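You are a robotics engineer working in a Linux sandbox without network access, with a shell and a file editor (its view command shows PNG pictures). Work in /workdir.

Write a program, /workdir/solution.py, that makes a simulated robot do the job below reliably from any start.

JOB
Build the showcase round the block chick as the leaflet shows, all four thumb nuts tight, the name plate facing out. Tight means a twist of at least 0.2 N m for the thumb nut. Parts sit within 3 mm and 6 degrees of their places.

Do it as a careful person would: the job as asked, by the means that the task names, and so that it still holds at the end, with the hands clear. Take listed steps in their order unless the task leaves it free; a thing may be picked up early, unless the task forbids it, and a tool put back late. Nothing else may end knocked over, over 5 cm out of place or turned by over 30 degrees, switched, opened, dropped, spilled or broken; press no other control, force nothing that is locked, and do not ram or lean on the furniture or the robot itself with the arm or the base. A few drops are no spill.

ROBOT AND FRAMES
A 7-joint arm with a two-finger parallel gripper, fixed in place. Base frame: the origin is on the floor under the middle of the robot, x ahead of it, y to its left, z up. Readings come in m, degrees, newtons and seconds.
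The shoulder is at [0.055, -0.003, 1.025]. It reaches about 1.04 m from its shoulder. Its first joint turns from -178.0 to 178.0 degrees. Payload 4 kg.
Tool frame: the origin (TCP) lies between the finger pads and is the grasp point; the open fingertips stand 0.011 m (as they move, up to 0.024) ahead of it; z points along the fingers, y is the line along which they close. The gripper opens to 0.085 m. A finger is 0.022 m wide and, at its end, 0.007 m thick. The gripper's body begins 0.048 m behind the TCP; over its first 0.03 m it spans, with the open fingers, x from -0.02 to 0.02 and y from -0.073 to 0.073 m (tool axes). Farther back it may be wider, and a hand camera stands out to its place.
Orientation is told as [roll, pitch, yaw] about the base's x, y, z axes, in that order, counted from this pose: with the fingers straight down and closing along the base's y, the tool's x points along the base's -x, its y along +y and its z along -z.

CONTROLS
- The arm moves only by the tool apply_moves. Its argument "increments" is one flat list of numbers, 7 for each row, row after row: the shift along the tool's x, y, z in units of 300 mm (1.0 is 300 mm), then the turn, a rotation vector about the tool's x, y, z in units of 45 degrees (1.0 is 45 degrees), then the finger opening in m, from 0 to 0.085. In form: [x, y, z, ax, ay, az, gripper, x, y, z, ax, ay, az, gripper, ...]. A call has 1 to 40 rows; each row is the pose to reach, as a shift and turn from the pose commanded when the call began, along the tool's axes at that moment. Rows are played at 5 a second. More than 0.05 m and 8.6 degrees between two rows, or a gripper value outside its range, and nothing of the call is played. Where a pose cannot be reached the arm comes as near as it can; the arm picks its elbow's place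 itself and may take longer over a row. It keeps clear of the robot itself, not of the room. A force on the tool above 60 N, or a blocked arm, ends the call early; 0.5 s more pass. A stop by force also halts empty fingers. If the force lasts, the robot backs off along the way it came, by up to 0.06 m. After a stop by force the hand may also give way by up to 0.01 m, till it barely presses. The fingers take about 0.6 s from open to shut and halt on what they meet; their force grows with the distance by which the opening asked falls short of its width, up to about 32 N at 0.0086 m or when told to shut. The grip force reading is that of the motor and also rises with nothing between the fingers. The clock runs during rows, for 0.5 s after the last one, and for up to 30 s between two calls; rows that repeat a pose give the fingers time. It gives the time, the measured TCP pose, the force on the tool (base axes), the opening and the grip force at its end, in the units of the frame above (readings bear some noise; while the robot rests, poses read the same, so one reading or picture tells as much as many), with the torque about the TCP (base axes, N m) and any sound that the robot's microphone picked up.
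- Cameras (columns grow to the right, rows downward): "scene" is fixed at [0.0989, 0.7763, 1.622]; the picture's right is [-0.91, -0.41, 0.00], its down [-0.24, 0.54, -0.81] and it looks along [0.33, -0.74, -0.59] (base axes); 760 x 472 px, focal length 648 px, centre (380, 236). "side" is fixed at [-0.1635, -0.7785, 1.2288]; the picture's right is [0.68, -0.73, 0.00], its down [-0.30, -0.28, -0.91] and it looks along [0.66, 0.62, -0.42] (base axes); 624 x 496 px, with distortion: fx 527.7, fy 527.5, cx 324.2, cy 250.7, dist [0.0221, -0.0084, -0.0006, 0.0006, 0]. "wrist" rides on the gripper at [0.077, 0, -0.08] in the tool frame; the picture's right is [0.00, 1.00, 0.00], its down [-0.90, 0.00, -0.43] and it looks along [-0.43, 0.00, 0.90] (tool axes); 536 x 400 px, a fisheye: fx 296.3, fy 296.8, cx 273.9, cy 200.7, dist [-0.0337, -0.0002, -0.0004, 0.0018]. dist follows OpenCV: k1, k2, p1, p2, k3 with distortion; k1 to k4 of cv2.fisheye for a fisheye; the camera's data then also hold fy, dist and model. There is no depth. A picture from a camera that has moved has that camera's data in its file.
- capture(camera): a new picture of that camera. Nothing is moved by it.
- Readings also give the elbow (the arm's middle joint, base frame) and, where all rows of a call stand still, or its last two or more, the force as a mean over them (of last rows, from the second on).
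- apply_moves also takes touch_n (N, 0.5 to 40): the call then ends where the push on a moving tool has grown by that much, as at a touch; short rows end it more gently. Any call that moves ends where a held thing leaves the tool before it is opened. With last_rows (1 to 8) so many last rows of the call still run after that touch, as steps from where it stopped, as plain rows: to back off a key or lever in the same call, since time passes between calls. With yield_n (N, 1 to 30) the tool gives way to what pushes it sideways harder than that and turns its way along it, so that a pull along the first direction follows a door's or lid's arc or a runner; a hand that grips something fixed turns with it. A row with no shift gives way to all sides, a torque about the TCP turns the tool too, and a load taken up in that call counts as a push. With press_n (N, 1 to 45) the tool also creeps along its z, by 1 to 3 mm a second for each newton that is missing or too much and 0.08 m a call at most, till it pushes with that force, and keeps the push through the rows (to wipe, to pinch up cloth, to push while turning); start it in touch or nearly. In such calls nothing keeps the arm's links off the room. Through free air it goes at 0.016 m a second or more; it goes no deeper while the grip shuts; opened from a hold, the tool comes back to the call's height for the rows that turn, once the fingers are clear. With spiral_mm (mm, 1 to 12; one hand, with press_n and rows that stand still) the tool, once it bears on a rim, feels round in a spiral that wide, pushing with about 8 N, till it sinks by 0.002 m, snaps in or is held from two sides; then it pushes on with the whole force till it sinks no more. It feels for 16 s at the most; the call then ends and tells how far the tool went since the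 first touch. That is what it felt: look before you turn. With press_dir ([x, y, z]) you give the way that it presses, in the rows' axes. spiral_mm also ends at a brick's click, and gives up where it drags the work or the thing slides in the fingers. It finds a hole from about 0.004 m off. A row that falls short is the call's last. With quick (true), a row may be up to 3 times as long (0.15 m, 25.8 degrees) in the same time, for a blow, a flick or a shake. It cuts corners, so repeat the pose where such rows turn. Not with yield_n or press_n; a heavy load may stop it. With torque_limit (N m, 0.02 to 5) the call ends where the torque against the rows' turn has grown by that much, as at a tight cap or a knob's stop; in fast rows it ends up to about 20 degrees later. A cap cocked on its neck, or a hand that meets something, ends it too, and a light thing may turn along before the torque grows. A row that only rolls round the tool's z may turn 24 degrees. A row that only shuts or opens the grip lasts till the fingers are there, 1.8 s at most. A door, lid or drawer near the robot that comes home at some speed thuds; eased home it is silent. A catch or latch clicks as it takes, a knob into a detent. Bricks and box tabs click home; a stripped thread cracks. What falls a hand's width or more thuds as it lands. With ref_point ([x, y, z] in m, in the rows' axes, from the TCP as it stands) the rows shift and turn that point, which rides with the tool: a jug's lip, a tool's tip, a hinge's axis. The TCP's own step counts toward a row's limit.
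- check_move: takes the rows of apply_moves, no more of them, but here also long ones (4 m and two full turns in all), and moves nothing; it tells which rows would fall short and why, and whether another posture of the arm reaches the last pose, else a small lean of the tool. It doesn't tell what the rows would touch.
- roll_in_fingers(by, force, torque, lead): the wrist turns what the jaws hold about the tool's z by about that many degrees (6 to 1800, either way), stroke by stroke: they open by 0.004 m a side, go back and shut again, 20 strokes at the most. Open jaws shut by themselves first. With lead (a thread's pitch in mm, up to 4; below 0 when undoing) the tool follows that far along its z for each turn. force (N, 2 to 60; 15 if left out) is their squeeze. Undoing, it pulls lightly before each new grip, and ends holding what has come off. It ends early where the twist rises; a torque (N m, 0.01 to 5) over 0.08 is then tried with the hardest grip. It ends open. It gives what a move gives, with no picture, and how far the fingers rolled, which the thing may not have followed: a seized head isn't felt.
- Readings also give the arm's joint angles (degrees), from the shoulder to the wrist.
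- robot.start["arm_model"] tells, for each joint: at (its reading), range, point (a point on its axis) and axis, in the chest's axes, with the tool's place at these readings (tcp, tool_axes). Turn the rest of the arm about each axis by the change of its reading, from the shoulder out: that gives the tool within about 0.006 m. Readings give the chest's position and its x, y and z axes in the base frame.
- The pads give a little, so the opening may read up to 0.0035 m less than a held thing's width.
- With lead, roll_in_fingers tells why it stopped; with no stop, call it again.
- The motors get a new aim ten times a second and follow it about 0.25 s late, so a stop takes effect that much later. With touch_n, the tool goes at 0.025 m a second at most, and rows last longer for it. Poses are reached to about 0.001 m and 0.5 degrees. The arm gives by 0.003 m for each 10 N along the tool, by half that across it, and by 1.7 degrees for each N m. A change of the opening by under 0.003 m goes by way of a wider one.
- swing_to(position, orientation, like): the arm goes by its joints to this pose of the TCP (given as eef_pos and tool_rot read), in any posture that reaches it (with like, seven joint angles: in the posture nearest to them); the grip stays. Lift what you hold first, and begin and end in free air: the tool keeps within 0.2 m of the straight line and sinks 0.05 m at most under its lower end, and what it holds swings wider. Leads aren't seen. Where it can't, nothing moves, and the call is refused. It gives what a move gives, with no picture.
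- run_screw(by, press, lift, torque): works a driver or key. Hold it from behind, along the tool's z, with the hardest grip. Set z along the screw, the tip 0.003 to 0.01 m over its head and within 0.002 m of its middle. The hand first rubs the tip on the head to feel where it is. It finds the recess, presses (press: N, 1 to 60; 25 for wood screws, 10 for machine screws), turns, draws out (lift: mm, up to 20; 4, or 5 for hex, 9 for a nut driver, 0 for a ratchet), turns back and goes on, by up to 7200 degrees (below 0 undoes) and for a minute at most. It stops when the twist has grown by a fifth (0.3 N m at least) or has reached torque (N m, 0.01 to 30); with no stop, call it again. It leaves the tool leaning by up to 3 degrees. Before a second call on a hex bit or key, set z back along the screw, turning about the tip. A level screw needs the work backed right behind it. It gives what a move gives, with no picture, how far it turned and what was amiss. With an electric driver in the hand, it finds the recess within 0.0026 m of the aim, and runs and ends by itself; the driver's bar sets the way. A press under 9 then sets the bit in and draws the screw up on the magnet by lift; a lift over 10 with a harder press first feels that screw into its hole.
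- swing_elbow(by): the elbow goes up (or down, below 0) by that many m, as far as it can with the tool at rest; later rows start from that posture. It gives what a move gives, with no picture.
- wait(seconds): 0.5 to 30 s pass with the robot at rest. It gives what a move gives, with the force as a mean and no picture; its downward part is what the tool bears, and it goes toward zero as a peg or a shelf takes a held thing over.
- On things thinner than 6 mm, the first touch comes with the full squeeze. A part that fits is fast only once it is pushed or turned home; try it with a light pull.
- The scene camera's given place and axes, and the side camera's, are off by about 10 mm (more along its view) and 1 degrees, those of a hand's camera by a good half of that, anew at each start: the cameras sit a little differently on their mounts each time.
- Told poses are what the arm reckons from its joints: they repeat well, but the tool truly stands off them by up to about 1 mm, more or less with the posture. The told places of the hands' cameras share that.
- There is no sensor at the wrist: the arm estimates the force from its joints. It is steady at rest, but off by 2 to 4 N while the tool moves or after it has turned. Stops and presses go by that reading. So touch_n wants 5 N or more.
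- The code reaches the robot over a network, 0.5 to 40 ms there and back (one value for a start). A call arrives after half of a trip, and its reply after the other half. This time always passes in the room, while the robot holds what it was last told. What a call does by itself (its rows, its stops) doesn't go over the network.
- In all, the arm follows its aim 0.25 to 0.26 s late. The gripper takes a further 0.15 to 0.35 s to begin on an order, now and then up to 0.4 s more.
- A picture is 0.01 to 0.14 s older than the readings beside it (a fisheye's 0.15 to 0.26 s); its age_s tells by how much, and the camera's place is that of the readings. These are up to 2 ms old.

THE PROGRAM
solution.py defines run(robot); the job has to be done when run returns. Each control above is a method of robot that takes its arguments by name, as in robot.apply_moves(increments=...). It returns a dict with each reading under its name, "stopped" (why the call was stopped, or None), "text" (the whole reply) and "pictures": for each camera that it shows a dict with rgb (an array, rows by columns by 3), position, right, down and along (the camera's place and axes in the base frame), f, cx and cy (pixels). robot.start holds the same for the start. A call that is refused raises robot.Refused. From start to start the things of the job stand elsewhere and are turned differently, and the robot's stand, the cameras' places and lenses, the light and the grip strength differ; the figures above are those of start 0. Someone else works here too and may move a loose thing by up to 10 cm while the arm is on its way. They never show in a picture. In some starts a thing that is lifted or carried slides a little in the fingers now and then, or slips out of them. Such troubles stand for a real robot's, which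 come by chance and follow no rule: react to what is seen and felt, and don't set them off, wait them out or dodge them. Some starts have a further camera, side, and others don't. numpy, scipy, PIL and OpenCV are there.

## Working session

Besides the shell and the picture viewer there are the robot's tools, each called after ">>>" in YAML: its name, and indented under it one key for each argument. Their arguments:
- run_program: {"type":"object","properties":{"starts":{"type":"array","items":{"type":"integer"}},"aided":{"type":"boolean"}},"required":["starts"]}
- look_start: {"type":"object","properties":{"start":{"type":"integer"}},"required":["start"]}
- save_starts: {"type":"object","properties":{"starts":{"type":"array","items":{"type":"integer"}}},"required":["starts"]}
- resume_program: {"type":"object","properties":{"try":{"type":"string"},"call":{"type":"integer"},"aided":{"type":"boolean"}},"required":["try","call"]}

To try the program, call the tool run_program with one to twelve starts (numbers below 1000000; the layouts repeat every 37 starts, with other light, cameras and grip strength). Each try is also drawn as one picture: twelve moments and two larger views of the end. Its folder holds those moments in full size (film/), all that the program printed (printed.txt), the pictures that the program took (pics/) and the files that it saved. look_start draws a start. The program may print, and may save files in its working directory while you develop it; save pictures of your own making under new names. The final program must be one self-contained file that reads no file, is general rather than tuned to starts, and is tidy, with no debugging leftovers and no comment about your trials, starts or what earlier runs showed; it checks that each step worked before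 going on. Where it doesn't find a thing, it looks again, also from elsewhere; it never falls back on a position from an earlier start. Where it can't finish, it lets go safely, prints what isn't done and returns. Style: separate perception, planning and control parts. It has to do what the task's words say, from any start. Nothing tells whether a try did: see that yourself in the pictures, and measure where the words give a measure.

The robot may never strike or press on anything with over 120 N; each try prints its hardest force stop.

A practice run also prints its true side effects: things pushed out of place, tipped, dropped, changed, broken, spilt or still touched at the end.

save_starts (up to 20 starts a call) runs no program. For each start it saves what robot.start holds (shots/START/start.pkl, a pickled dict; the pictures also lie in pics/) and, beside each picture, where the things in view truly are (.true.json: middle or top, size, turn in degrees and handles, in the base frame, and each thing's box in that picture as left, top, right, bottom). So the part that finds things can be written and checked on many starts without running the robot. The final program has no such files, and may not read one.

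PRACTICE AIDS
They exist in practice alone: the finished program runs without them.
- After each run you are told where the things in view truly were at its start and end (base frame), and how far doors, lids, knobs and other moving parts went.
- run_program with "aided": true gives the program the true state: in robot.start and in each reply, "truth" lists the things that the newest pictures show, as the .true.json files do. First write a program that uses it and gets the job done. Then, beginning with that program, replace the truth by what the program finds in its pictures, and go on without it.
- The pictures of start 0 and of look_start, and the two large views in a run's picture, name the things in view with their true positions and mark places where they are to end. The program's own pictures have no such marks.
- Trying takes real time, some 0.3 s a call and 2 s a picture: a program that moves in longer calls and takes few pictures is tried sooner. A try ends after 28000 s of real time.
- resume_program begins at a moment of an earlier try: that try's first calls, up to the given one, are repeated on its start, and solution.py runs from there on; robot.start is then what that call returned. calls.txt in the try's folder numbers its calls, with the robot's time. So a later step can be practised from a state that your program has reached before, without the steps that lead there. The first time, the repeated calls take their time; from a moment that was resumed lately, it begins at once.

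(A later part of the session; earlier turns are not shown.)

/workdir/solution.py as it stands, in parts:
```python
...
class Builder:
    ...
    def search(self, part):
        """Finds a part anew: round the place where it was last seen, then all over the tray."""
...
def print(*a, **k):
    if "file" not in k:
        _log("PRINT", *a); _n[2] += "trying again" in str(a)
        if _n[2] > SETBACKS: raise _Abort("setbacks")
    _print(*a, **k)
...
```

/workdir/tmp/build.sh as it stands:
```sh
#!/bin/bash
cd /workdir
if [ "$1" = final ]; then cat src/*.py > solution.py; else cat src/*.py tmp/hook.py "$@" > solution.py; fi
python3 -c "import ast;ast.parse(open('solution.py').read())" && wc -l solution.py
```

>>> run_program:
  starts: [217,69,14,88,200,210,212,214,25,15,3,9]
  aided: true

```text
start 217: the program ran to its end; ended at 1004 s after 430 calls; force stops 0; side effects: none; picture: runs/033_start217/film.png
truly, at the start (base frame, m): showcase base middle [0.473, 0.409, 0.817], turned 58.0 degrees; thrust bearing middle [0.533, 0.173, 0.754], turned -43.0 degrees; red turntable middle [0.598, 0.083, 0.762], turned 34.0 degrees; block chick middle [0.414, 0.221, 0.776], turned 9.0 degrees; showcase lid middle [0.7, 0.198, 0.765], turned -45.0 degrees; slotted post middle [0.258, 0.407, 0.799], turned -45.0 degrees; clear pane middle [0.173, 0.513, 0.797], turned -45.0 degrees; slotted post middle [0.308, 0.456, 0.799], turned -45.0 degrees; clear pane middle [0.216, 0.555, 0.797], turned -45.0 degrees; slotted post middle [0.357, 0.506, 0.799], turned -45.0 degrees; clear pane middle [0.258, 0.598, 0.797], turned -45.0 degrees; slotted post middle [0.407, 0.555, 0.799], turned -45.0 degrees; clear pane middle [0.301, 0.64, 0.797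], turned -45.0 degrees; name plate middle [0.636, 0.332, 0.763], turned -45.0 degrees; thumb nut middle [0.183, 0.361, 0.747], turned -179.0 degrees; thumb nut middle [0.148, 0.405, 0.747], turned 152.0 degrees
truly, at the end (base frame, m): showcase base middle [0.472, 0.412, 0.817], turned 57.0 degrees; thrust bearing middle [0.464, 0.417, 0.777], turned -17.0 degrees; red turntable middle [0.465, 0.417, 0.795], turned 76.0 degrees; block chick middle [0.461, 0.419, 0.827], turned 57.0 degrees; showcase lid middle [0.465, 0.417, 0.884], turned -33.0 degrees; slotted post middle [0.558, 0.437, 0.819], turned -34.0 degrees; clear pane middle [0.502, 0.475, 0.82], turned -33.0 degrees; slotted post middle [0.444, 0.512, 0.818], turned -33.0 degrees; clear pane middle [0.52, 0.381, 0.82], turned -123.0 degrees; slotted post middle [0.484, 0.324, 0.818], turned -33.0 degrees; clear pane middle [0.407, 0.453, 0.819], turned -123.0 degrees; slotted post middle [0.371, 0.397, 0.817], turned -33.0 degrees; clear pane middle [0.427, 0.361, 0.819], turned -33.0 degrees; name plate middle [0.545, 0.365, 0.782], turned 57.0 degrees; thumb nut middle [0.443, 0.511, 0.883], turned 135.0 degrees; thumb nut middle [0.484, 0.323, 0.883], turned 67.0 degrees
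The showcase is built.

start 69: the program ran to its end; ended at 1185 s after 535 calls; force stops 0; side effects: none; picture: runs/033_start69/film.png
truly, at the start (base frame, m): showcase base middle [0.473, 0.409, 0.817], turned 58.0 degrees; thrust bearing middle [0.533, 0.173, 0.754], turned -43.0 degrees; red turntable middle [0.598, 0.083, 0.762], turned 34.0 degrees; block chick middle [0.414, 0.221, 0.776], turned 9.0 degrees; showcase lid middle [0.7, 0.198, 0.765], turned -45.0 degrees; slotted post middle [0.258, 0.407, 0.799], turned -45.0 degrees; clear pane middle [0.173, 0.513, 0.797], turned -45.0 degrees; slotted post middle [0.308, 0.456, 0.799], turned -45.0 degrees; clear pane middle [0.216, 0.555, 0.797], turned -45.0 degrees; slotted post middle [0.357, 0.506, 0.799], turned -45.0 degrees; clear pane middle [0.258, 0.598, 0.797], turned -45.0 degrees; slotted post middle [0.407, 0.555, 0.799], turned -45.0 degrees; clear pane middle [0.301, 0.64, 0.797], turned -45.0 degrees; name plate middle [0.636, 0.332, 0.763], turned -45.0 degrees; thumb nut middle [0.183, 0.361, 0.747], turned -179.0 degrees; thumb nut middle [0.148, 0.405, 0.747], turned 152.0 degrees
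truly, at the end (base frame, m): showcase base middle [0.47, 0.41, 0.816], turned 57.0 degrees; thrust bearing middle [0.462, 0.415, 0.776], turned -17.0 degrees; red turntable middle [0.462, 0.415, 0.794], turned 75.0 degrees; block chick middle [0.458, 0.418, 0.826], turned 57.0 degrees; showcase lid middle [0.462, 0.414, 0.883], turned -33.0 degrees; slotted post middle [0.555, 0.434, 0.817], turned -32.0 degrees; clear pane middle [0.498, 0.471, 0.819], turned -34.0 degrees; slotted post middle [0.442, 0.509, 0.817], turned -35.0 degrees; clear pane middle [0.518, 0.379, 0.819], turned -124.0 degrees; slotted post middle [0.48, 0.321, 0.817], turned -33.0 degrees; clear pane middle [0.403, 0.452, 0.819], turned -124.0 degrees; slotted post middle [0.366, 0.395, 0.817], turned -33.0 degrees; clear pane middle [0.422, 0.358, 0.819], turned -33.0 degrees; name plate middle [0.541, 0.362, 0.781], turned 57.0 degrees; thumb nut middle [0.442, 0.509, 0.882], turned 155.0 degrees; thumb nut middle [0.481, 0.321, 0.882], turned -2.0 degrees
nut: it has slid in the fingers; trying again
nut: it has slid in the fingers; trying again
nut: it has slid in the fingers; trying again
nut: it slipped out of the fingers; trying again
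The showcase is built.

start 14: the program ran to its end; ended at 1027 s after 439 calls; force stops 0; side effects: none; picture: runs/033_start14/film.png
truly, at the start (base frame, m): showcase base middle [0.511, 0.396, 0.817], turned -134.0 degrees; thrust bearing middle [0.529, 0.16, 0.754], turned -89.0 degrees; red turntable middle [0.61, 0.076, 0.762], turned 128.0 degrees; block chick middle [0.57, 0.253, 0.776], turned 136.0 degrees; showcase lid middle [0.735, 0.163, 0.765], turned -45.0 degrees; slotted post middle [0.294, 0.372, 0.799], turned -45.0 degrees; clear pane middle [0.209, 0.478, 0.797], turned -45.0 degrees; slotted post middle [0.343, 0.421, 0.799], turned -45.0 degrees; clear pane middle [0.251, 0.52, 0.797], turned -45.0 degrees; slotted post middle [0.393, 0.47, 0.799], turned -45.0 degrees; clear pane middle [0.294, 0.562, 0.797], turned -45.0 degrees; slotted post middle [0.442, 0.52, 0.799], turned -45.0 degrees; clear pane middle [0.336, 0.605, 0.797], turned -45.0 degrees; name plate middle [0.672, 0.298, 0.763], turned -45.0 degrees; thumb nut middle [0.344, 0.226, 0.75], turned -75.0 degrees; thumb nut middle [0.362, 0.334, 0.756], turned -100.0 degrees
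truly, at the end (base frame, m): showcase base middle [0.493, 0.389, 0.816], turned -135.0 degrees; thrust bearing middle [0.501, 0.382, 0.776], turned -73.0 degrees; red turntable middle [0.501, 0.382, 0.794], turned 158.0 degrees; block chick middle [0.504, 0.379, 0.826], turned -135.0 degrees; showcase lid middle [0.501, 0.381, 0.883], turned -45.0 degrees; slotted post middle [0.597, 0.383, 0.817], turned -45.0 degrees; clear pane middle [0.549, 0.43, 0.819], turned -44.0 degrees; slotted post middle [0.499, 0.478, 0.817], turned -45.0 degrees; clear pane middle [0.549, 0.334, 0.819], turned -135.0 degrees; slotted post middle [0.501, 0.286, 0.817], turned -44.0 degrees; clear pane middle [0.452, 0.429, 0.819], turned -135.0 degrees; slotted post middle [0.404, 0.381, 0.817], turned -45.0 degrees; clear pane middle [0.452, 0.334, 0.819], turned -44.0 degrees; name plate middle [0.432, 0.449, 0.781], turned -134.0 degrees; thumb nut middle [0.597, 0.382, 0.882], turned 32.0 degrees; thumb nut middle [0.501, 0.285, 0.882], turned -169.0 degrees
The showcase is built.

start 88: the program ran to its end; ended at 1044 s after 440 calls; force stops 0; side effects: none; picture: runs/033_start88/film.png
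truly, at the start (base frame, m): showcase base middle [0.511, 0.396, 0.817], turned -134.0 degrees; thrust bearing middle [0.529, 0.16, 0.754], turned -89.0 degrees; red turntable middle [0.61, 0.076, 0.762], turned 128.0 degrees; block chick middle [0.57, 0.253, 0.776], turned 136.0 degrees; showcase lid middle [0.735, 0.163, 0.765], turned -45.0 degrees; slotted post middle [0.294, 0.372, 0.799], turned -45.0 degrees; clear pane middle [0.209, 0.478, 0.797], turned -45.0 degrees; slotted post middle [0.343, 0.421, 0.799], turned -45.0 degrees; clear pane middle [0.251, 0.52, 0.797], turned -45.0 degrees; slotted post middle [0.393, 0.47, 0.799], turned -45.0 degrees; clear pane middle [0.294, 0.562, 0.797], turned -45.0 degrees; slotted post middle [0.442, 0.52, 0.799], turned -45.0 degrees; clear pane middle [0.336, 0.605, 0.797], turned -45.0 degrees; name plate middle [0.672, 0.298, 0.763], turned -45.0 degrees; thumb nut middle [0.344, 0.226, 0.75], turned -75.0 degrees; thumb nut middle [0.362, 0.334, 0.756], turned -100.0 degrees
truly, at the end (base frame, m): showcase base middle [0.494, 0.392, 0.816], turned -136.0 degrees; thrust bearing middle [0.502, 0.386, 0.776], turned -74.0 degrees; red turntable middle [0.502, 0.385, 0.794], turned 158.0 degrees; block chick middle [0.504, 0.382, 0.826], turned -136.0 degrees; showcase lid middle [0.502, 0.385, 0.883], turned -45.0 degrees; slotted post middle [0.599, 0.384, 0.817], turned -46.0 degrees; clear pane middle [0.551, 0.433, 0.819], turned -45.0 degrees; slotted post middle [0.502, 0.482, 0.817], turned -45.0 degrees; clear pane middle [0.55, 0.336, 0.819], turned -136.0 degrees; slotted post middle [0.501, 0.289, 0.817], turned -45.0 degrees; clear pane middle [0.454, 0.434, 0.819], turned -136.0 degrees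; slotted post middle [0.405, 0.386, 0.817], turned -46.0 degrees; clear pane middle [0.454, 0.337, 0.819], turned -45.0 degrees; name plate middle [0.434, 0.453, 0.781], turned -135.0 degrees; thumb nut middle [0.598, 0.384, 0.882], turned 37.0 degrees; thumb nut middle [0.501, 0.289, 0.882], turned -171.0 degrees
The showcase is built.

start 200: the program ran to its end; ended at 694 s after 386 calls; force stops 0; side effects: none; picture: runs/033_start200/film.png
truly, at the start (base frame, m): showcase base middle [0.58, 0.276, 0.816], turned -45.0 degrees; thrust bearing middle [0.554, 0.088, 0.754], turned -19.0 degrees; red turntable middle [0.724, -0.054, 0.762], turned 138.0 degrees; block chick middle [0.416, 0.144, 0.771], turned -77.0 degrees; showcase lid middle [0.806, 0.092, 0.765], turned -45.0 degrees; slotted post middle [0.364, 0.301, 0.799], turned -45.0 degrees; clear pane middle [0.279, 0.407, 0.797], turned -45.0 degrees; slotted post middle [0.414, 0.35, 0.799], turned -45.0 degrees; clear pane middle [0.322, 0.449, 0.797], turned -45.0 degrees; slotted post middle [0.463, 0.4, 0.799], turned -45.0 degrees; clear pane middle [0.364, 0.491, 0.797], turned -45.0 degrees; slotted post middle [0.513, 0.449, 0.799], turned -45.0 degrees; clear pane middle [0.407, 0.534, 0.797], turned -45.0 degrees; name plate middle [0.742, 0.226, 0.763], turned -45.0 degrees; thumb nut middle [0.545, 0.422, 0.756], turned 162.0 degrees; thumb nut middle [0.365, 0.201, 0.747], turned -106.0 degrees
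truly, at the end (base frame, m): showcase base middle [0.554, 0.274, 0.816], turned -42.0 degrees; thrust bearing middle [0.56, 0.281, 0.776], turned 0.0 degrees; red turntable middle [0.561, 0.282, 0.794], turned 171.0 degrees; block chick middle [0.563, 0.284, 0.826], turned -45.0 degrees; showcase lid middle [0.56, 0.281, 0.883], turned -43.0 degrees; slotted post middle [0.657, 0.285, 0.817], turned -41.0 degrees; clear pane middle [0.607, 0.331, 0.819], turned -43.0 degrees; slotted post middle [0.556, 0.378, 0.817], turned -43.0 degrees; clear pane middle [0.611, 0.235, 0.819], turned -133.0 degrees; slotted post middle [0.565, 0.185, 0.817], turned -41.0 degrees; clear pane middle [0.51, 0.327, 0.819], turned -133.0 degrees; slotted post middle [0.464, 0.277, 0.817], turned -43.0 degrees; clear pane middle [0.514, 0.23, 0.819], turned -42.0 degrees; name plate middle [0.684, 0.166, 0.763], turned 136.0 degrees; thumb nut middle [0.464, 0.277, 0.887], turned 78.0 degrees; thumb nut middle [0.656, 0.286, 0.887], turned 86.0 degrees
nut: the fingers didn't shut on it; trying again
name plate: forced; trying again
name plate: there is no room to tip it over; trying again
name plate: there is no room to tip it over; trying again
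name plate: there is no room to tip it over; trying again
name plate: there is no room to tip it over; trying again
name plate: there is no room to tip it over; trying again
name plate: there is no room to tip it over; trying again
name plate: there is no room to tip it over; trying again
Stopped: the name plate went wrong 8 times.
Not in place or not tight: name plate.

start 210: the program ran to its end; ended at 878 s after 497 calls; force stops 0; side effects: none; picture: runs/033_start210/film.png
truly, at the start (base frame, m): showcase base middle [0.58, 0.346, 0.816], turned -45.0 degrees; thrust bearing middle [0.579, 0.129, 0.754], turned 39.0 degrees; red turntable middle [0.711, 0.039, 0.762], turned -45.0 degrees; block chick middle [0.69, 0.223, 0.776], turned 47.0 degrees; showcase lid middle [0.806, 0.163, 0.765], turned -45.0 degrees; slotted post middle [0.364, 0.371, 0.799], turned -45.0 degrees; clear pane middle [0.279, 0.477, 0.797], turned -45.0 degrees; slotted post middle [0.414, 0.421, 0.799], turned -45.0 degrees; clear pane middle [0.322, 0.52, 0.797], turned -45.0 degrees; slotted post middle [0.463, 0.47, 0.799], turned -45.0 degrees; clear pane middle [0.364, 0.562, 0.797], turned -45.0 degrees; slotted post middle [0.513, 0.52, 0.799], turned -45.0 degrees; clear pane middle [0.407, 0.605, 0.797], turned -45.0 degrees; name plate middle [0.742, 0.297, 0.763], turned -45.0 degrees; thumb nut middle [0.483, 0.161, 0.75], turned -109.0 degrees; thumb nut middle [0.214, 0.473, 0.756], turned 150.0 degrees
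truly, at the end (base frame, m): showcase base middle [0.545, 0.336, 0.816], turned -44.0 degrees; thrust bearing middle [0.552, 0.344, 0.776], turned 56.0 degrees; red turntable middle [0.552, 0.344, 0.794], turned -14.0 degrees; block chick middle [0.555, 0.347, 0.826], turned -43.0 degrees; showcase lid middle [0.552, 0.344, 0.883], turned -44.0 degrees; slotted post middle [0.649, 0.346, 0.817], turned -43.0 degrees; clear pane middle [0.599, 0.394, 0.819], turned -44.0 degrees; slotted post middle [0.55, 0.44, 0.817], turned -44.0 degrees; clear pane middle [0.603, 0.296, 0.819], turned -134.0 degrees; slotted post middle [0.554, 0.247, 0.817], turned -44.0 degrees; clear pane middle [0.504, 0.391, 0.819], turned -134.0 degrees; slotted post middle [0.456, 0.341, 0.817], turned -44.0 degrees; clear pane middle [0.505, 0.294, 0.819], turned -44.0 degrees; name plate middle [0.481, 0.272, 0.789], turned -44.0 degrees; thumb nut middle [0.55, 0.439, 0.887], turned -87.0 degrees; thumb nut middle [0.554, 0.247, 0.887], turned -17.0 degrees
name plate: forced; trying again
name plate: there is no room to grasp it; trying again
name plate: there is no room to tip it over; trying again
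name plate: there is no room to grasp it; trying again
name plate: there is no room to tip it over; trying again
name plate: there is no room to grasp it; trying again
name plate: there is no room to tip it over; trying again
name plate: there is no room to grasp it; trying again
Stopped: the name plate went wrong 8 times.
Not in place or not tight: name plate.

start 212: the program ran to its end; ended at 798 s after 472 calls; force stops 0; side effects: none; picture: runs/033_start212/film.png
truly, at the start (base frame, m): showcase base middle [0.58, 0.276, 0.816], turned -45.0 degrees; thrust bearing middle [0.52, 0.03, 0.745], turned 133.0 degrees; red turntable middle [0.711, -0.032, 0.762], turned -45.0 degrees; block chick middle [0.709, 0.199, 0.776], turned -59.0 degrees; showcase lid middle [0.806, 0.092, 0.765], turned -45.0 degrees; slotted post middle [0.364, 0.301, 0.799], turned -45.0 degrees; clear pane middle [0.279, 0.407, 0.797], turned -45.0 degrees; slotted post middle [0.414, 0.35, 0.799], turned -45.0 degrees; clear pane middle [0.322, 0.449, 0.797], turned -45.0 degrees; slotted post middle [0.463, 0.4, 0.799], turned -45.0 degrees; clear pane middle [0.364, 0.491, 0.797], turned -45.0 degrees; slotted post middle [0.513, 0.449, 0.799], turned -45.0 degrees; clear pane middle [0.407, 0.534, 0.797], turned -45.0 degrees; name plate middle [0.742, 0.226, 0.763], turned -45.0 degrees; thumb nut middle [0.451, 0.096, 0.747], turned -113.0 degrees; thumb nut middle [0.617, 0.057, 0.756], turned 87.0 degrees
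truly, at the end (base frame, m): showcase base middle [0.556, 0.275, 0.816], turned -42.0 degrees; thrust bearing middle [0.563, 0.283, 0.776], turned 148.0 degrees; red turntable middle [0.563, 0.283, 0.794], turned -12.0 degrees; block chick middle [0.566, 0.286, 0.826], turned -42.0 degrees; showcase lid middle [0.563, 0.282, 0.883], turned -42.0 degrees; slotted post middle [0.659, 0.288, 0.817], turned -42.0 degrees; clear pane middle [0.609, 0.333, 0.819], turned -42.0 degrees; slotted post middle [0.558, 0.379, 0.817], turned -42.0 degrees; clear pane middle [0.614, 0.238, 0.819], turned -132.0 degrees; slotted post middle [0.568, 0.187, 0.817], turned -42.0 degrees; clear pane middle [0.512, 0.328, 0.819], turned -132.0 degrees; slotted post middle [0.467, 0.277, 0.817], turned -42.0 degrees; clear pane middle [0.517, 0.233, 0.819], turned -42.0 degrees; name plate middle [0.498, 0.211, 0.781], turned -41.0 degrees; thumb nut middle [0.557, 0.379, 0.887], turned 115.0 degrees; thumb nut middle [0.466, 0.277, 0.887], turned 103.0 degrees
turntable: the fingers didn't shut on it; trying again
pane: it has slid in the fingers; trying again
name plate: forced; trying again
The showcase is built.

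start 214: the program ran to its end; ended at 758 s after 409 calls; force stops 0; side effects: none; picture: runs/033_start214/film.png
truly, at the start (base frame, m): showcase base middle [0.544, 0.311, 0.816], turned -45.0 degrees; thrust bearing middle [0.566, 0.102, 0.754], turned -123.0 degrees; red turntable middle [0.675, 0.004, 0.762], turned -45.0 degrees; block chick middle [0.564, -0.005, 0.766], turned -129.0 degrees; showcase lid middle [0.771, 0.127, 0.765], turned -45.0 degrees; slotted post middle [0.329, 0.336, 0.799], turned -45.0 degrees; clear pane middle [0.244, 0.442, 0.797], turned -45.0 degrees; slotted post middle [0.378, 0.385, 0.799], turned -45.0 degrees; clear pane middle [0.286, 0.484, 0.797], turned -45.0 degrees; slotted post middle [0.428, 0.435, 0.799], turned -45.0 degrees; clear pane middle [0.329, 0.527, 0.797], turned -45.0 degrees; slotted post middle [0.477, 0.484, 0.799], turned -45.0 degrees; clear pane middle [0.371, 0.569, 0.797], turned -45.0 degrees; name plate middle [0.707, 0.262, 0.763], turned -45.0 degrees; thumb nut middle [0.637, 0.209, 0.756], turned -141.0 degrees; thumb nut middle [0.391, 0.224, 0.756], turned 154.0 degrees
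truly, at the end (base frame, m): showcase base middle [0.531, 0.314, 0.816], turned -43.0 degrees; thrust bearing middle [0.538, 0.322, 0.776], turned -106.0 degrees; red turntable middle [0.538, 0.322, 0.794], turned -13.0 degrees; block chick middle [0.542, 0.325, 0.826], turned -43.0 degrees; showcase lid middle [0.539, 0.322, 0.883], turned -43.0 degrees; slotted post middle [0.635, 0.325, 0.817], turned -43.0 degrees; clear pane middle [0.585, 0.372, 0.819], turned -43.0 degrees; slotted post middle [0.534, 0.418, 0.817], turned -41.0 degrees; clear pane middle [0.589, 0.275, 0.819], turned -133.0 degrees; slotted post middle [0.541, 0.226, 0.817], turned -43.0 degrees; clear pane middle [0.489, 0.369, 0.819], turned -133.0 degrees; slotted post middle [0.441, 0.319, 0.817], turned -42.0 degrees; clear pane middle [0.492, 0.272, 0.819], turned -43.0 degrees; name plate middle [0.472, 0.251, 0.781], turned -44.0 degrees; thumb nut middle [0.441, 0.318, 0.887], turned 169.0 degrees; thumb nut middle [0.634, 0.325, 0.887], turned -33.0 degrees
nut: the fingers didn't shut on it; trying again
name plate: forced; trying again
The showcase is built.

start 25: the program ran to its end; ended at 877 s after 474 calls; force stops 0; side effects: none; picture: runs/033_start25/film.png
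truly, at the start (base frame, m): showcase base middle [0.58, 0.346, 0.816], turned -45.0 degrees; thrust bearing middle [0.579, 0.129, 0.754], turned 39.0 degrees; red turntable middle [0.711, 0.039, 0.762], turned -45.0 degrees; block chick middle [0.69, 0.223, 0.776], turned 47.0 degrees; showcase lid middle [0.806, 0.163, 0.765], turned -45.0 degrees; slotted post middle [0.364, 0.371, 0.799], turned -45.0 degrees; clear pane middle [0.279, 0.477, 0.797], turned -45.0 degrees; slotted post middle [0.414, 0.421, 0.799], turned -45.0 degrees; clear pane middle [0.322, 0.52, 0.797], turned -45.0 degrees; slotted post middle [0.463, 0.47, 0.799], turned -45.0 degrees; clear pane middle [0.364, 0.562, 0.797], turned -45.0 degrees; slotted post middle [0.513, 0.52, 0.799], turned -45.0 degrees; clear pane middle [0.407, 0.605, 0.797], turned -45.0 degrees; name plate middle [0.742, 0.297, 0.763], turned -45.0 degrees; thumb nut middle [0.483, 0.161, 0.75], turned -109.0 degrees; thumb nut middle [0.214, 0.473, 0.756], turned 150.0 degrees
truly, at the end (base frame, m): showcase base middle [0.55, 0.338, 0.816], turned -43.0 degrees; thrust bearing middle [0.557, 0.345, 0.776], turned 58.0 degrees; red turntable middle [0.557, 0.346, 0.794], turned -13.0 degrees; block chick middle [0.56, 0.349, 0.826], turned -43.0 degrees; showcase lid middle [0.557, 0.346, 0.883], turned -43.0 degrees; slotted post middle [0.653, 0.349, 0.817], turned -43.0 degrees; clear pane middle [0.603, 0.396, 0.819], turned -43.0 degrees; slotted post middle [0.552, 0.443, 0.817], turned -42.0 degrees; clear pane middle [0.607, 0.3, 0.819], turned -133.0 degrees; slotted post middle [0.561, 0.249, 0.817], turned -43.0 degrees; clear pane middle [0.508, 0.392, 0.819], turned -132.0 degrees; slotted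 post middle [0.461, 0.342, 0.817], turned -43.0 degrees; clear pane middle [0.511, 0.296, 0.819], turned -42.0 degrees; name plate middle [0.583, 0.283, 0.889], turned -43.0 degrees; thumb nut middle [0.553, 0.442, 0.887], turned -103.0 degrees; thumb nut middle [0.56, 0.249, 0.887], turned -15.0 degrees
nut: it doesn't lie as it did; trying again
name plate: forced; trying again
name plate: there is no room to grasp it; trying again
name plate: the fingers didn't shut on it; trying again
name plate: there is no room to grasp it; trying again
name plate: there is no room to grasp it; trying again
name plate: there is no room to grasp it; trying again
ABORT time

start 15: the program ran to its end; ended at 689 s after 408 calls; force stops 0; side effects: none; picture: runs/033_start15/film.png
truly, at the start (base frame, m): showcase base middle [0.58, 0.276, 0.816], turned -45.0 degrees; thrust bearing middle [0.554, 0.088, 0.754], turned -19.0 degrees; red turntable middle [0.724, -0.054, 0.762], turned 138.0 degrees; block chick middle [0.416, 0.144, 0.771], turned -77.0 degrees; showcase lid middle [0.806, 0.092, 0.765], turned -45.0 degrees; slotted post middle [0.364, 0.301, 0.799], turned -45.0 degrees; clear pane middle [0.279, 0.407, 0.797], turned -45.0 degrees; slotted post middle [0.414, 0.35, 0.799], turned -45.0 degrees; clear pane middle [0.322, 0.449, 0.797], turned -45.0 degrees; slotted post middle [0.463, 0.4, 0.799], turned -45.0 degrees; clear pane middle [0.364, 0.491, 0.797], turned -45.0 degrees; slotted post middle [0.513, 0.449, 0.799], turned -45.0 degrees; clear pane middle [0.407, 0.534, 0.797], turned -45.0 degrees; name plate middle [0.742, 0.226, 0.763], turned -45.0 degrees; thumb nut middle [0.545, 0.422, 0.756], turned 162.0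 degrees; thumb nut middle [0.365, 0.201, 0.747], turned -106.0 degrees
truly, at the end (base frame, m): showcase base middle [0.555, 0.278, 0.816], turned -43.0 degrees; thrust bearing middle [0.562, 0.285, 0.776], turned 2.0 degrees; red turntable middle [0.563, 0.286, 0.794], turned 170.0 degrees; block chick middle [0.566, 0.289, 0.826], turned -42.0 degrees; showcase lid middle [0.563, 0.286, 0.883], turned -42.0 degrees; slotted post middle [0.659, 0.29, 0.817], turned -44.0 degrees; clear pane middle [0.609, 0.336, 0.819], turned -42.0 degrees; slotted post middle [0.559, 0.382, 0.817], turned -43.0 degrees; clear pane middle [0.614, 0.24, 0.819], turned -132.0 degrees; slotted post middle [0.567, 0.189, 0.817], turned -43.0 degrees; clear pane middle [0.513, 0.331, 0.819], turned -133.0 degrees; slotted post middle [0.466, 0.281, 0.817], turned -43.0 degrees; clear pane middle [0.517, 0.236, 0.819], turned -42.0 degrees; name plate middle [0.685, 0.227, 0.763], turned -45.0 degrees; thumb nut middle [0.466, 0.281, 0.887], turned 148.0 degrees; thumb nut middle [0.658, 0.29, 0.887], turned 99.0 degrees
bearing: the fingers didn't shut on it; trying again
name plate: forced; trying again
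name plate: there is no room to tip it over; trying again
name plate: there is no room to tip it over; trying again
name plate: there is no room to tip it over; trying again
name plate: there is no room to grasp it; trying again
name plate: there is no room to grasp it; trying again
name plate: there is no room to grasp it; trying again
name plate: there is no room to grasp it; trying again
Stopped: the name plate went wrong 8 times.
Not in place or not tight: name plate.

start 3: the program ran to its end; ended at 745 s after 406 calls; force stops 0; side effects: none; picture: runs/033_start3/film.png
truly, at the start (base frame, m): showcase base middle [0.403, 0.382, 0.816], turned -45.0 degrees; thrust bearing middle [0.377, 0.189, 0.754], turned 147.0 degrees; red turntable middle [0.534, 0.074, 0.762], turned -45.0 degrees; block chick middle [0.316, 0.273, 0.776], turned 125.0 degrees; showcase lid middle [0.629, 0.198, 0.765], turned -45.0 degrees; slotted post middle [0.187, 0.407, 0.799], turned -45.0 degrees; clear pane middle [0.103, 0.513, 0.797], turned -45.0 degrees; slotted post middle [0.237, 0.456, 0.799], turned -45.0 degrees; clear pane middle [0.145, 0.555, 0.797], turned -45.0 degrees; slotted post middle [0.286, 0.506, 0.799], turned -45.0 degrees; clear pane middle [0.187, 0.598, 0.797], turned -45.0 degrees; slotted post middle [0.336, 0.555, 0.799], turned -45.0 degrees; clear pane middle [0.23, 0.64, 0.797], turned -45.0 degrees; name plate middle [0.566, 0.332, 0.763], turned -45.0 degrees; thumb nut middle [0.112, 0.363, 0.747], turned -109.0 degrees; thumb nut middle [0.261, 0.418, 0.756], turned -17.0 degrees
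truly, at the end (base frame, m): showcase base middle [0.396, 0.403, 0.816], turned -44.0 degrees; thrust bearing middle [0.402, 0.411, 0.776], turned 164.0 degrees; red turntable middle [0.403, 0.411, 0.794], turned 1.0 degrees; block chick middle [0.406, 0.414, 0.826], turned -44.0 degrees; showcase lid middle [0.403, 0.41, 0.883], turned -44.0 degrees; slotted post middle [0.4, 0.507, 0.817], turned -44.0 degrees; clear pane middle [0.449, 0.461, 0.819], turned -44.0 degrees; slotted post middle [0.499, 0.413, 0.817], turned -43.0 degrees; clear pane middle [0.354, 0.458, 0.819], turned -134.0 degrees; slotted post middle [0.306, 0.408, 0.817], turned -44.0 degrees; clear pane middle [0.453, 0.364, 0.819], turned -134.0 degrees; slotted post middle [0.405, 0.314, 0.817], turned -44.0 degrees; clear pane middle [0.355, 0.362, 0.819], turned -44.0 degrees; name plate middle [0.633, 0.113, 0.751], turned -13.0 degrees; thumb nut middle [0.306, 0.408, 0.887], turned 127.0 degrees; thumb nut middle [0.405, 0.314, 0.887], turned -67.0 degrees
name plate: forced; trying again
name plate: the fingers didn't shut on it; trying again
name plate: the fingers didn't shut on it; trying again
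name plate: the fingers didn't shut on it; trying again
name plate: the fingers didn't shut on it; trying again
name plate: it slipped out of the fingers; trying again
name plate: the fingers didn't shut on it; trying again
name plate: the fingers didn't shut on it; trying again
Stopped: the name plate went wrong 8 times.
Not in place or not tight: name plate.

start 9: the program ran to its end; ended at 664 s after 367 calls; force stops 0; side effects: none; picture: runs/033_start9/film.png
truly, at the start (base frame, m): showcase base middle [0.544, 0.382, 0.816], turned -45.0 degrees; thrust bearing middle [0.416, 0.32, 0.754], turned 38.0 degrees; red turntable middle [0.675, 0.074, 0.762], turned -45.0 degrees; block chick middle [0.655, 0.29, 0.776], turned 3.0 degrees; showcase lid middle [0.771, 0.198, 0.765], turned -45.0 degrees; slotted post middle [0.329, 0.407, 0.799], turned -45.0 degrees; clear pane middle [0.244, 0.513, 0.797], turned -45.0 degrees; slotted post middle [0.378, 0.456, 0.799], turned -45.0 degrees; clear pane middle [0.286, 0.555, 0.797], turned -45.0 degrees; slotted post middle [0.428, 0.506, 0.799], turned -45.0 degrees; clear pane middle [0.329, 0.598, 0.797], turned -45.0 degrees; slotted post middle [0.477, 0.555, 0.799], turned -45.0 degrees; clear pane middle [0.371, 0.64, 0.797], turned -45.0 degrees; name plate middle [0.707, 0.332, 0.763], turned -45.0 degrees; thumb nut middle [0.511, 0.123, 0.747], turned -123.0 degrees; thumb nut middle [0.168, 0.462, 0.747], turned -162.0 degrees
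truly, at the end (base frame, m): showcase base middle [0.514, 0.371, 0.816], turned -46.0 degrees; thrust bearing middle [0.521, 0.379, 0.776], turned 38.0 degrees; red turntable middle [0.521, 0.379, 0.794], turned -16.0 degrees; block chick middle [0.524, 0.382, 0.826], turned -45.0 degrees; showcase lid middle [0.522, 0.379, 0.883], turned -46.0 degrees; slotted post middle [0.617, 0.377, 0.817], turned -46.0 degrees; clear pane middle [0.569, 0.427, 0.819], turned -46.0 degrees; slotted post middle [0.523, 0.475, 0.817], turned -45.0 degrees; clear pane middle [0.569, 0.329, 0.819], turned -136.0 degrees; slotted post middle [0.52, 0.282, 0.817], turned -46.0 degrees; clear pane middle [0.475, 0.428, 0.819], turned -136.0 degrees; slotted post middle [0.425, 0.38, 0.817], turned -46.0 degrees; clear pane middle [0.473, 0.332, 0.819], turned -46.0 degrees; name plate middle [0.452, 0.311, 0.781], turned -46.0 degrees; thumb nut middle [0.522, 0.475, 0.887], turned 100.0 degrees; thumb nut middle [0.52, 0.282, 0.888], turned 48.0 degrees
nut: it slipped out of the fingers; trying again
name plate: forced; trying again
The showcase is built.
```

```bash
cd /workdir && tmp/build.sh final; python3 - <<'E'
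import glob,re
for d in sorted(glob.glob('runs/033_start*')):
    L=open(d+'/log.txt').read().split('\n'); out=[]
    for i,l in enumerate(L):
        if 'lower' in l and ' nut' in l:
            j=max(k for k in range(i) if 'sink to' in L[k]); out.append(L[j].split(':')[-1].strip()+('' if 'True' in l else 'X'))
        if 'GAUGE' in l: out.append('G'+L[i-1].split(':')[-1].strip()+'>'+l.split()[-1])
        if 'PRINT nut' in l: out.append('['+l.split('nut: ')[1][:14]+']')
        if 'TILT IGN' in l: out.append('ign')
        if ' tight ' in l: out.append('T' if 'True' in l else 't')
    lid=[L[max(k for k in range(i) if 'sink to' in L[k])].split(':')[-1].strip() for i,l in enumerate(L) if re.search('lower \w+ lid',l)]
    print(d[9:],'lid',lid,' '.join(out))
E
for s in 200 15 210 25 3 212 214 9; do echo "== $s"; sed -n '/DROP/,$p' runs/033_start$s/log.txt | grep -E "DROP|FOUND|TIP OVER|RELOC|GRASP|READ|PRINT|held" | cut -c8-135 | head -13; done
```

```text
2337 solution.py
start14 lid ['0.2'] 0.1 T 0.3 T -0.0 T -0.0 T
start15 lid ['15.5', '16.5', '16.2', '16.4', '15.6', '16.3', '16.1', '0.2'] 0.1 0.1 0.1 0.0
start200 lid ['16.0', '-0.3'] -0.6 0.8 -0.3 [the fingers di] -0.4
start210 lid ['16.4', '16.7', '17.0', '16.9', '17.1', '16.3', '17.3', '0.8'] -0.0 0.3 -0.1 -0.6
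start212 lid ['16.1', '16.4', '16.3', '16.4', '16.5', '16.0', '16.6', '16.1', '16.1', '16.4', '16.4', '16.2', '16.4', '0.2'] 0.1 -0.0 -0.1 -0.5
start214 lid ['0.5'] [the fingers di] 0.1 -0.0 0.5 -0.2
start217 lid ['12.6', '0.8'] 0.5 T -0.8 T 1.6X G2.6>0.85 0.6 T 0.1 T
start25 lid ['16.4', '2.2'] [it doesn't lie] 0.0 -1.1 -0.2 -0.7
start3 lid ['0.2'] -0.4 0.1 -0.1 0.1
start69 lid ['0.8'] 1.4X G3.1>1.41 -0.3 T -0.2 T 1.5X G3.0>1.27 [it has slid in] 1.1X G2.6>0.89 [it has slid in] 1.0X G2.4>0.69 [it has slid in] [it slipped out] 0.9 T 0.2 T
start88 lid ['0.3'] ign 0.2 T 2.1X G2.1>0 0.0 T 0.2 T 1.9X G1.9>0 -0.2 T
start9 lid ['-0.1'] [it slipped out] -0.2 -0.1 0.2 -0.6
== 200
c334 DROP name plate 11 [535.8 213.3 915.8] y-43.3 t0.3
c334 PRINT name plate: forced; trying again
c340 FOUND False name plate [683.  166.5 750.5] y-44.2 t0.0 plate ERR[-1.   0.5  1.5] dy-0.2 TILT180
c342   v101 READ 0.01 0.14 False plate_down
c342 TIP OVER plate_down [682.5 166.1 750.5] y-134.6 t0.0
c342 PRINT name plate: there is no room to tip it over; trying again
c348 FOUND False name plate [682.9 167.2 750.5] y-43.8 t0.0 plate ERR[-1.1  1.2  1.5] dy0.2 TILT180
c350   v105 READ 0.01 0.17 False plate_down
c350 TIP OVER plate_down [682.7 166.  750.5] y-134.4 t0.0
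c350 PRINT name plate: there is no room to tip it over; trying again
c356 FOUND False name plate [683.9 168.7 761.8] y-133.9 t85.9 plate_lying ERR[-1.4  1.3 -1.1] dy90.1 TILT180
c356 TIP OVER plate_lying [683.9 168.7 761.8] y-133.9 t85.9
c356 PRINT name plate: there is no room to tip it over; trying again
== 15
c365 DROP name plate 10 [581.4 217.5 914.3] y-43.0 t0.2
c365 PRINT name plate: forced; trying again
c371 FOUND False name plate [684.3 224.6 768.4] y45.9 t92.5 plate_lying ERR[ 0.7 -0.9  5.3] dy90.9
c371 TIP OVER plate_lying [684.3 224.6 768.4] y45.9 t92.5
c371 PRINT name plate: there is no room to tip it over; trying again
c377 FOUND False name plate [686.7 228.3 761.6] y-135.1 t93.6 plate_lying ERR[ 0.3 -0.1 -1.5] dy-90.1
c377 TIP OVER plate_lying [686.7 228.3 761.6] y-135.1 t93.6
c377 PRINT name plate: there is no room to tip it over; trying again
c383 FOUND False name plate [682.4 232.7 769.7] y45.0 t84.1 plate_lying ERR[-4.   4.3  6.9] dy90.0
c383 TIP OVER plate_lying [682.4 232.7 769.7] y45.0 t84.1
c383 PRINT name plate: there is no room to tip it over; trying again
c389 FOUND False name plate [685.2 227.2 750.4] y-44.7 t0.0 plate ERR[0.2 0.2 1.4] dy0.3
c389 PRINT name plate: there is no room to grasp it; trying again
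== 210
c377 DROP name plate 16 [484.3 272.8 815.4] y-43.7 t0.3
c377 PRINT name plate: forced; trying again
c389 FOUND False name plate [681.9 433.5 736.9] y-87.9 t51.6 plate_lying ERR[202.1 162.6 -50.9] dy-43.9
c389 TIP OVER plate_lying [681.9 433.5 736.9] y-87.9 t51.6
c389 RELOCATE name plate
c389 PRINT name plate: there is no room to grasp it; trying again
c401 FOUND False name plate [364.7 253.8 740.5] y-129.4 t0.0 plate_lying ERR[-116.3  -18.2  -46.5] dy-85.4
c401 TIP OVER plate_lying [364.7 253.8 740.5] y-129.4 t0.0
c401 PRINT name plate: there is no room to tip it over; trying again
c413 FOUND False name plate [696.7 294.7 749. ] y-145.7 t90.6 plate_lying ERR[214.1  21.5 -40. ] dy-101.7
c413 TIP OVER plate_lying [696.7 294.7 749. ] y-145.7 t90.6
c413 RELOCATE name plate
c413 PRINT name plate: there is no room to grasp it; trying again
== 25
c336 DROP name plate 13 [492.7 275.5 912.9] y-42.5 t0.4
c336 PRINT name plate: forced; trying again
c348 FOUND False name plate [835.5 458.9 739.2] y-126.0 t0.0 plate ERR[ 252.5  175.9 -135.8] dy-83.0
c348 PRINT name plate: there is no room to grasp it; trying again
c360 FOUND False name plate [293.2 471.  748.2] y-45.6 t0.0 plate ERR[-289.8  188.  -126.8] dy-2.6
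c363   v109 READ 0.01 0.00 False plate
c366   v110 READ 0.18 0.01 True plate
c366 GRASP name plate lean 15 at [-0.  -5.8 34.2] open 85
c373 PRINT name plate: the fingers didn't shut on it; trying again
c405 FOUND False name plate [795.5 452.8 739.2] y-47.4 t0.0 plate ERR[ 212.5  169.8 -135.8] dy-4.4
c405 PRINT name plate: there is no room to grasp it; trying again
c417 FOUND False name plate [413.2 509.4 748.2] y3.0 t0.0 plate ERR[-169.8  226.4 -126.8] dy46.0
c419   v134 READ 0.01 0.01 False plate
== 3
c282 DROP name plate 11 [536.8 335.1 915. ] y-5.6 t0.2
c282 PRINT name plate: forced; trying again
c288 FOUND False name plate [532.7 317.5 752.1] y58.0 t5.1 plate_lying ERR[1.8 0.3 3.1] dy90.0 TILT90
c288 TIP OVER plate_lying [532.7 317.5 752.1] y58.0 t5.1
c288 RELOCATE name plate
c288 GRASP name plate lean 0 at [ 0.  -0.  16.1] open 85
c295 PRINT name plate: the fingers didn't shut on it; trying again
c301 FOUND False name plate [538.6 314.6 750.3] y58.6 t0.0 plate_lying ERR[ 1.6 -0.4  1.3] dy90.6 TILT90
c301 TIP OVER plate_lying [538.6 314.6 750.3] y58.6 t0.0
c301 RELOCATE name plate
c301 GRASP name plate lean 10 at [-1.2  0.  17.8] open 85
c306    held 72.1 g21.8
c317 FOUND False name plate [538.8 112.2 750.3] y79.4 t0.0 plate_lying ERR[1.8 0.2 1.3] dy-90.6 TILT90
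== 212
c411 DROP name plate 9 [621.3 216.8 915.8] y-42.7 t0.5
c411 PRINT name plate: forced; trying again
c417 FOUND False name plate [750.7 234.8 757.2] y43.7 t24.0 plate_lying ERR[ 0.3 -0.7  2. ] dy89.7 TILT114
c417 TIP OVER plate_lying [750.7 234.8 757.2] y43.7 t24.0
c417 RELOCATE name plate
c417 GRASP name plate lean 10 at [-1.2  0.  17.8] open 85
c422    held 72.0 g26.6
c436 FOUND False name plate [682.5  40.  750.4] y-99.6 t0.0 plate_lying ERR[ 0.5 -1.   1.4] dy90.4 TILT90
c436 TIP OVER plate_lying [682.5  40.  750.4] y-99.6 t0.0
c436 GRASP name plate lean 55 at [ 5.7  0.  18.8] open 85
c441    held 72.0 g27.0
c451 FOUND False name plate [681.6  36.5 750.4] y-9.6 t0.0 plate ERR[ 0.6 -0.5  1.4] dy-0.6
c453   v123 READ 0.02 0.01 False plate
== 214
c344 DROP name plate 14 [474.4 248.  882. ] y-42.0 t0.1
c344 PRINT name plate: forced; trying again
c356 FOUND False name plate [454.2 210.9 749.5] y70.1 t0.0 plate_lying ERR[ 0.2 -0.1  0.5] dy90.1 TILT90
c356 TIP OVER plate_lying [454.2 210.9 749.5] y70.1 t0.0
c356 RELOCATE name plate
c356 GRASP name plate lean 10 at [-7.2  0.  17.8] open 85
c361    held 71.9 g22.5
c373 FOUND False name plate [680.2   2.4 749.5] y-100.0 t0.0 plate_lying ERR[1.2 0.4 0.5] dy90.0 TILT90
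c373 TIP OVER plate_lying [680.2   2.4 749.5] y-100.0 t0.0
c373 GRASP name plate lean 55 at [ 5.7  0.  18.8] open 85
c378    held 71.9 g22.5
c388 FOUND False name plate [680.6   2.1 749.5] y-10.3 t0.0 plate ERR[0.6 1.1 0.5] dy-0.3
c390   v115 READ 0.02 0.01 False plate
== 9
c315 DROP name plate 11 [498.2 312.7 913.6] y-45.0 t0.2
c315 PRINT name plate: forced; trying again
c321 FOUND False name plate [661.4 290.7 748.5] y-119.7 t0.0 plate_lying ERR[ 1.4 -0.3 -0.5] dy90.3 TILT90
c321 TIP OVER plate_lying [661.4 290.7 748.5] y-119.7 t0.0
c321 RELOCATE name plate
c321 GRASP name plate lean 20 at [ 2.4  0.  19. ] open 85
c326    held 72.0 g42.7
c337 FOUND False name plate [690.5  58.6 748.5] y99.9 t0.0 plate_lying ERR[ 1.5  0.6 -0.5] dy89.9 TILT90
c337 TIP OVER plate_lying [690.5  58.6 748.5] y99.9 t0.0
c337 GRASP name plate lean 55 at [ 5.7  0.  18.8] open 85
c342    held 72.0 g42.5
c352 FOUND False name plate [690.   58.1 748.5] y10.1 t0.0 plate ERR[-0.   1.1 -0.5] dy0.1
c354   v109 READ 0.23 0.01 True plate<stdin>:11: SyntaxWarning: invalid escape sequence '\w'
```

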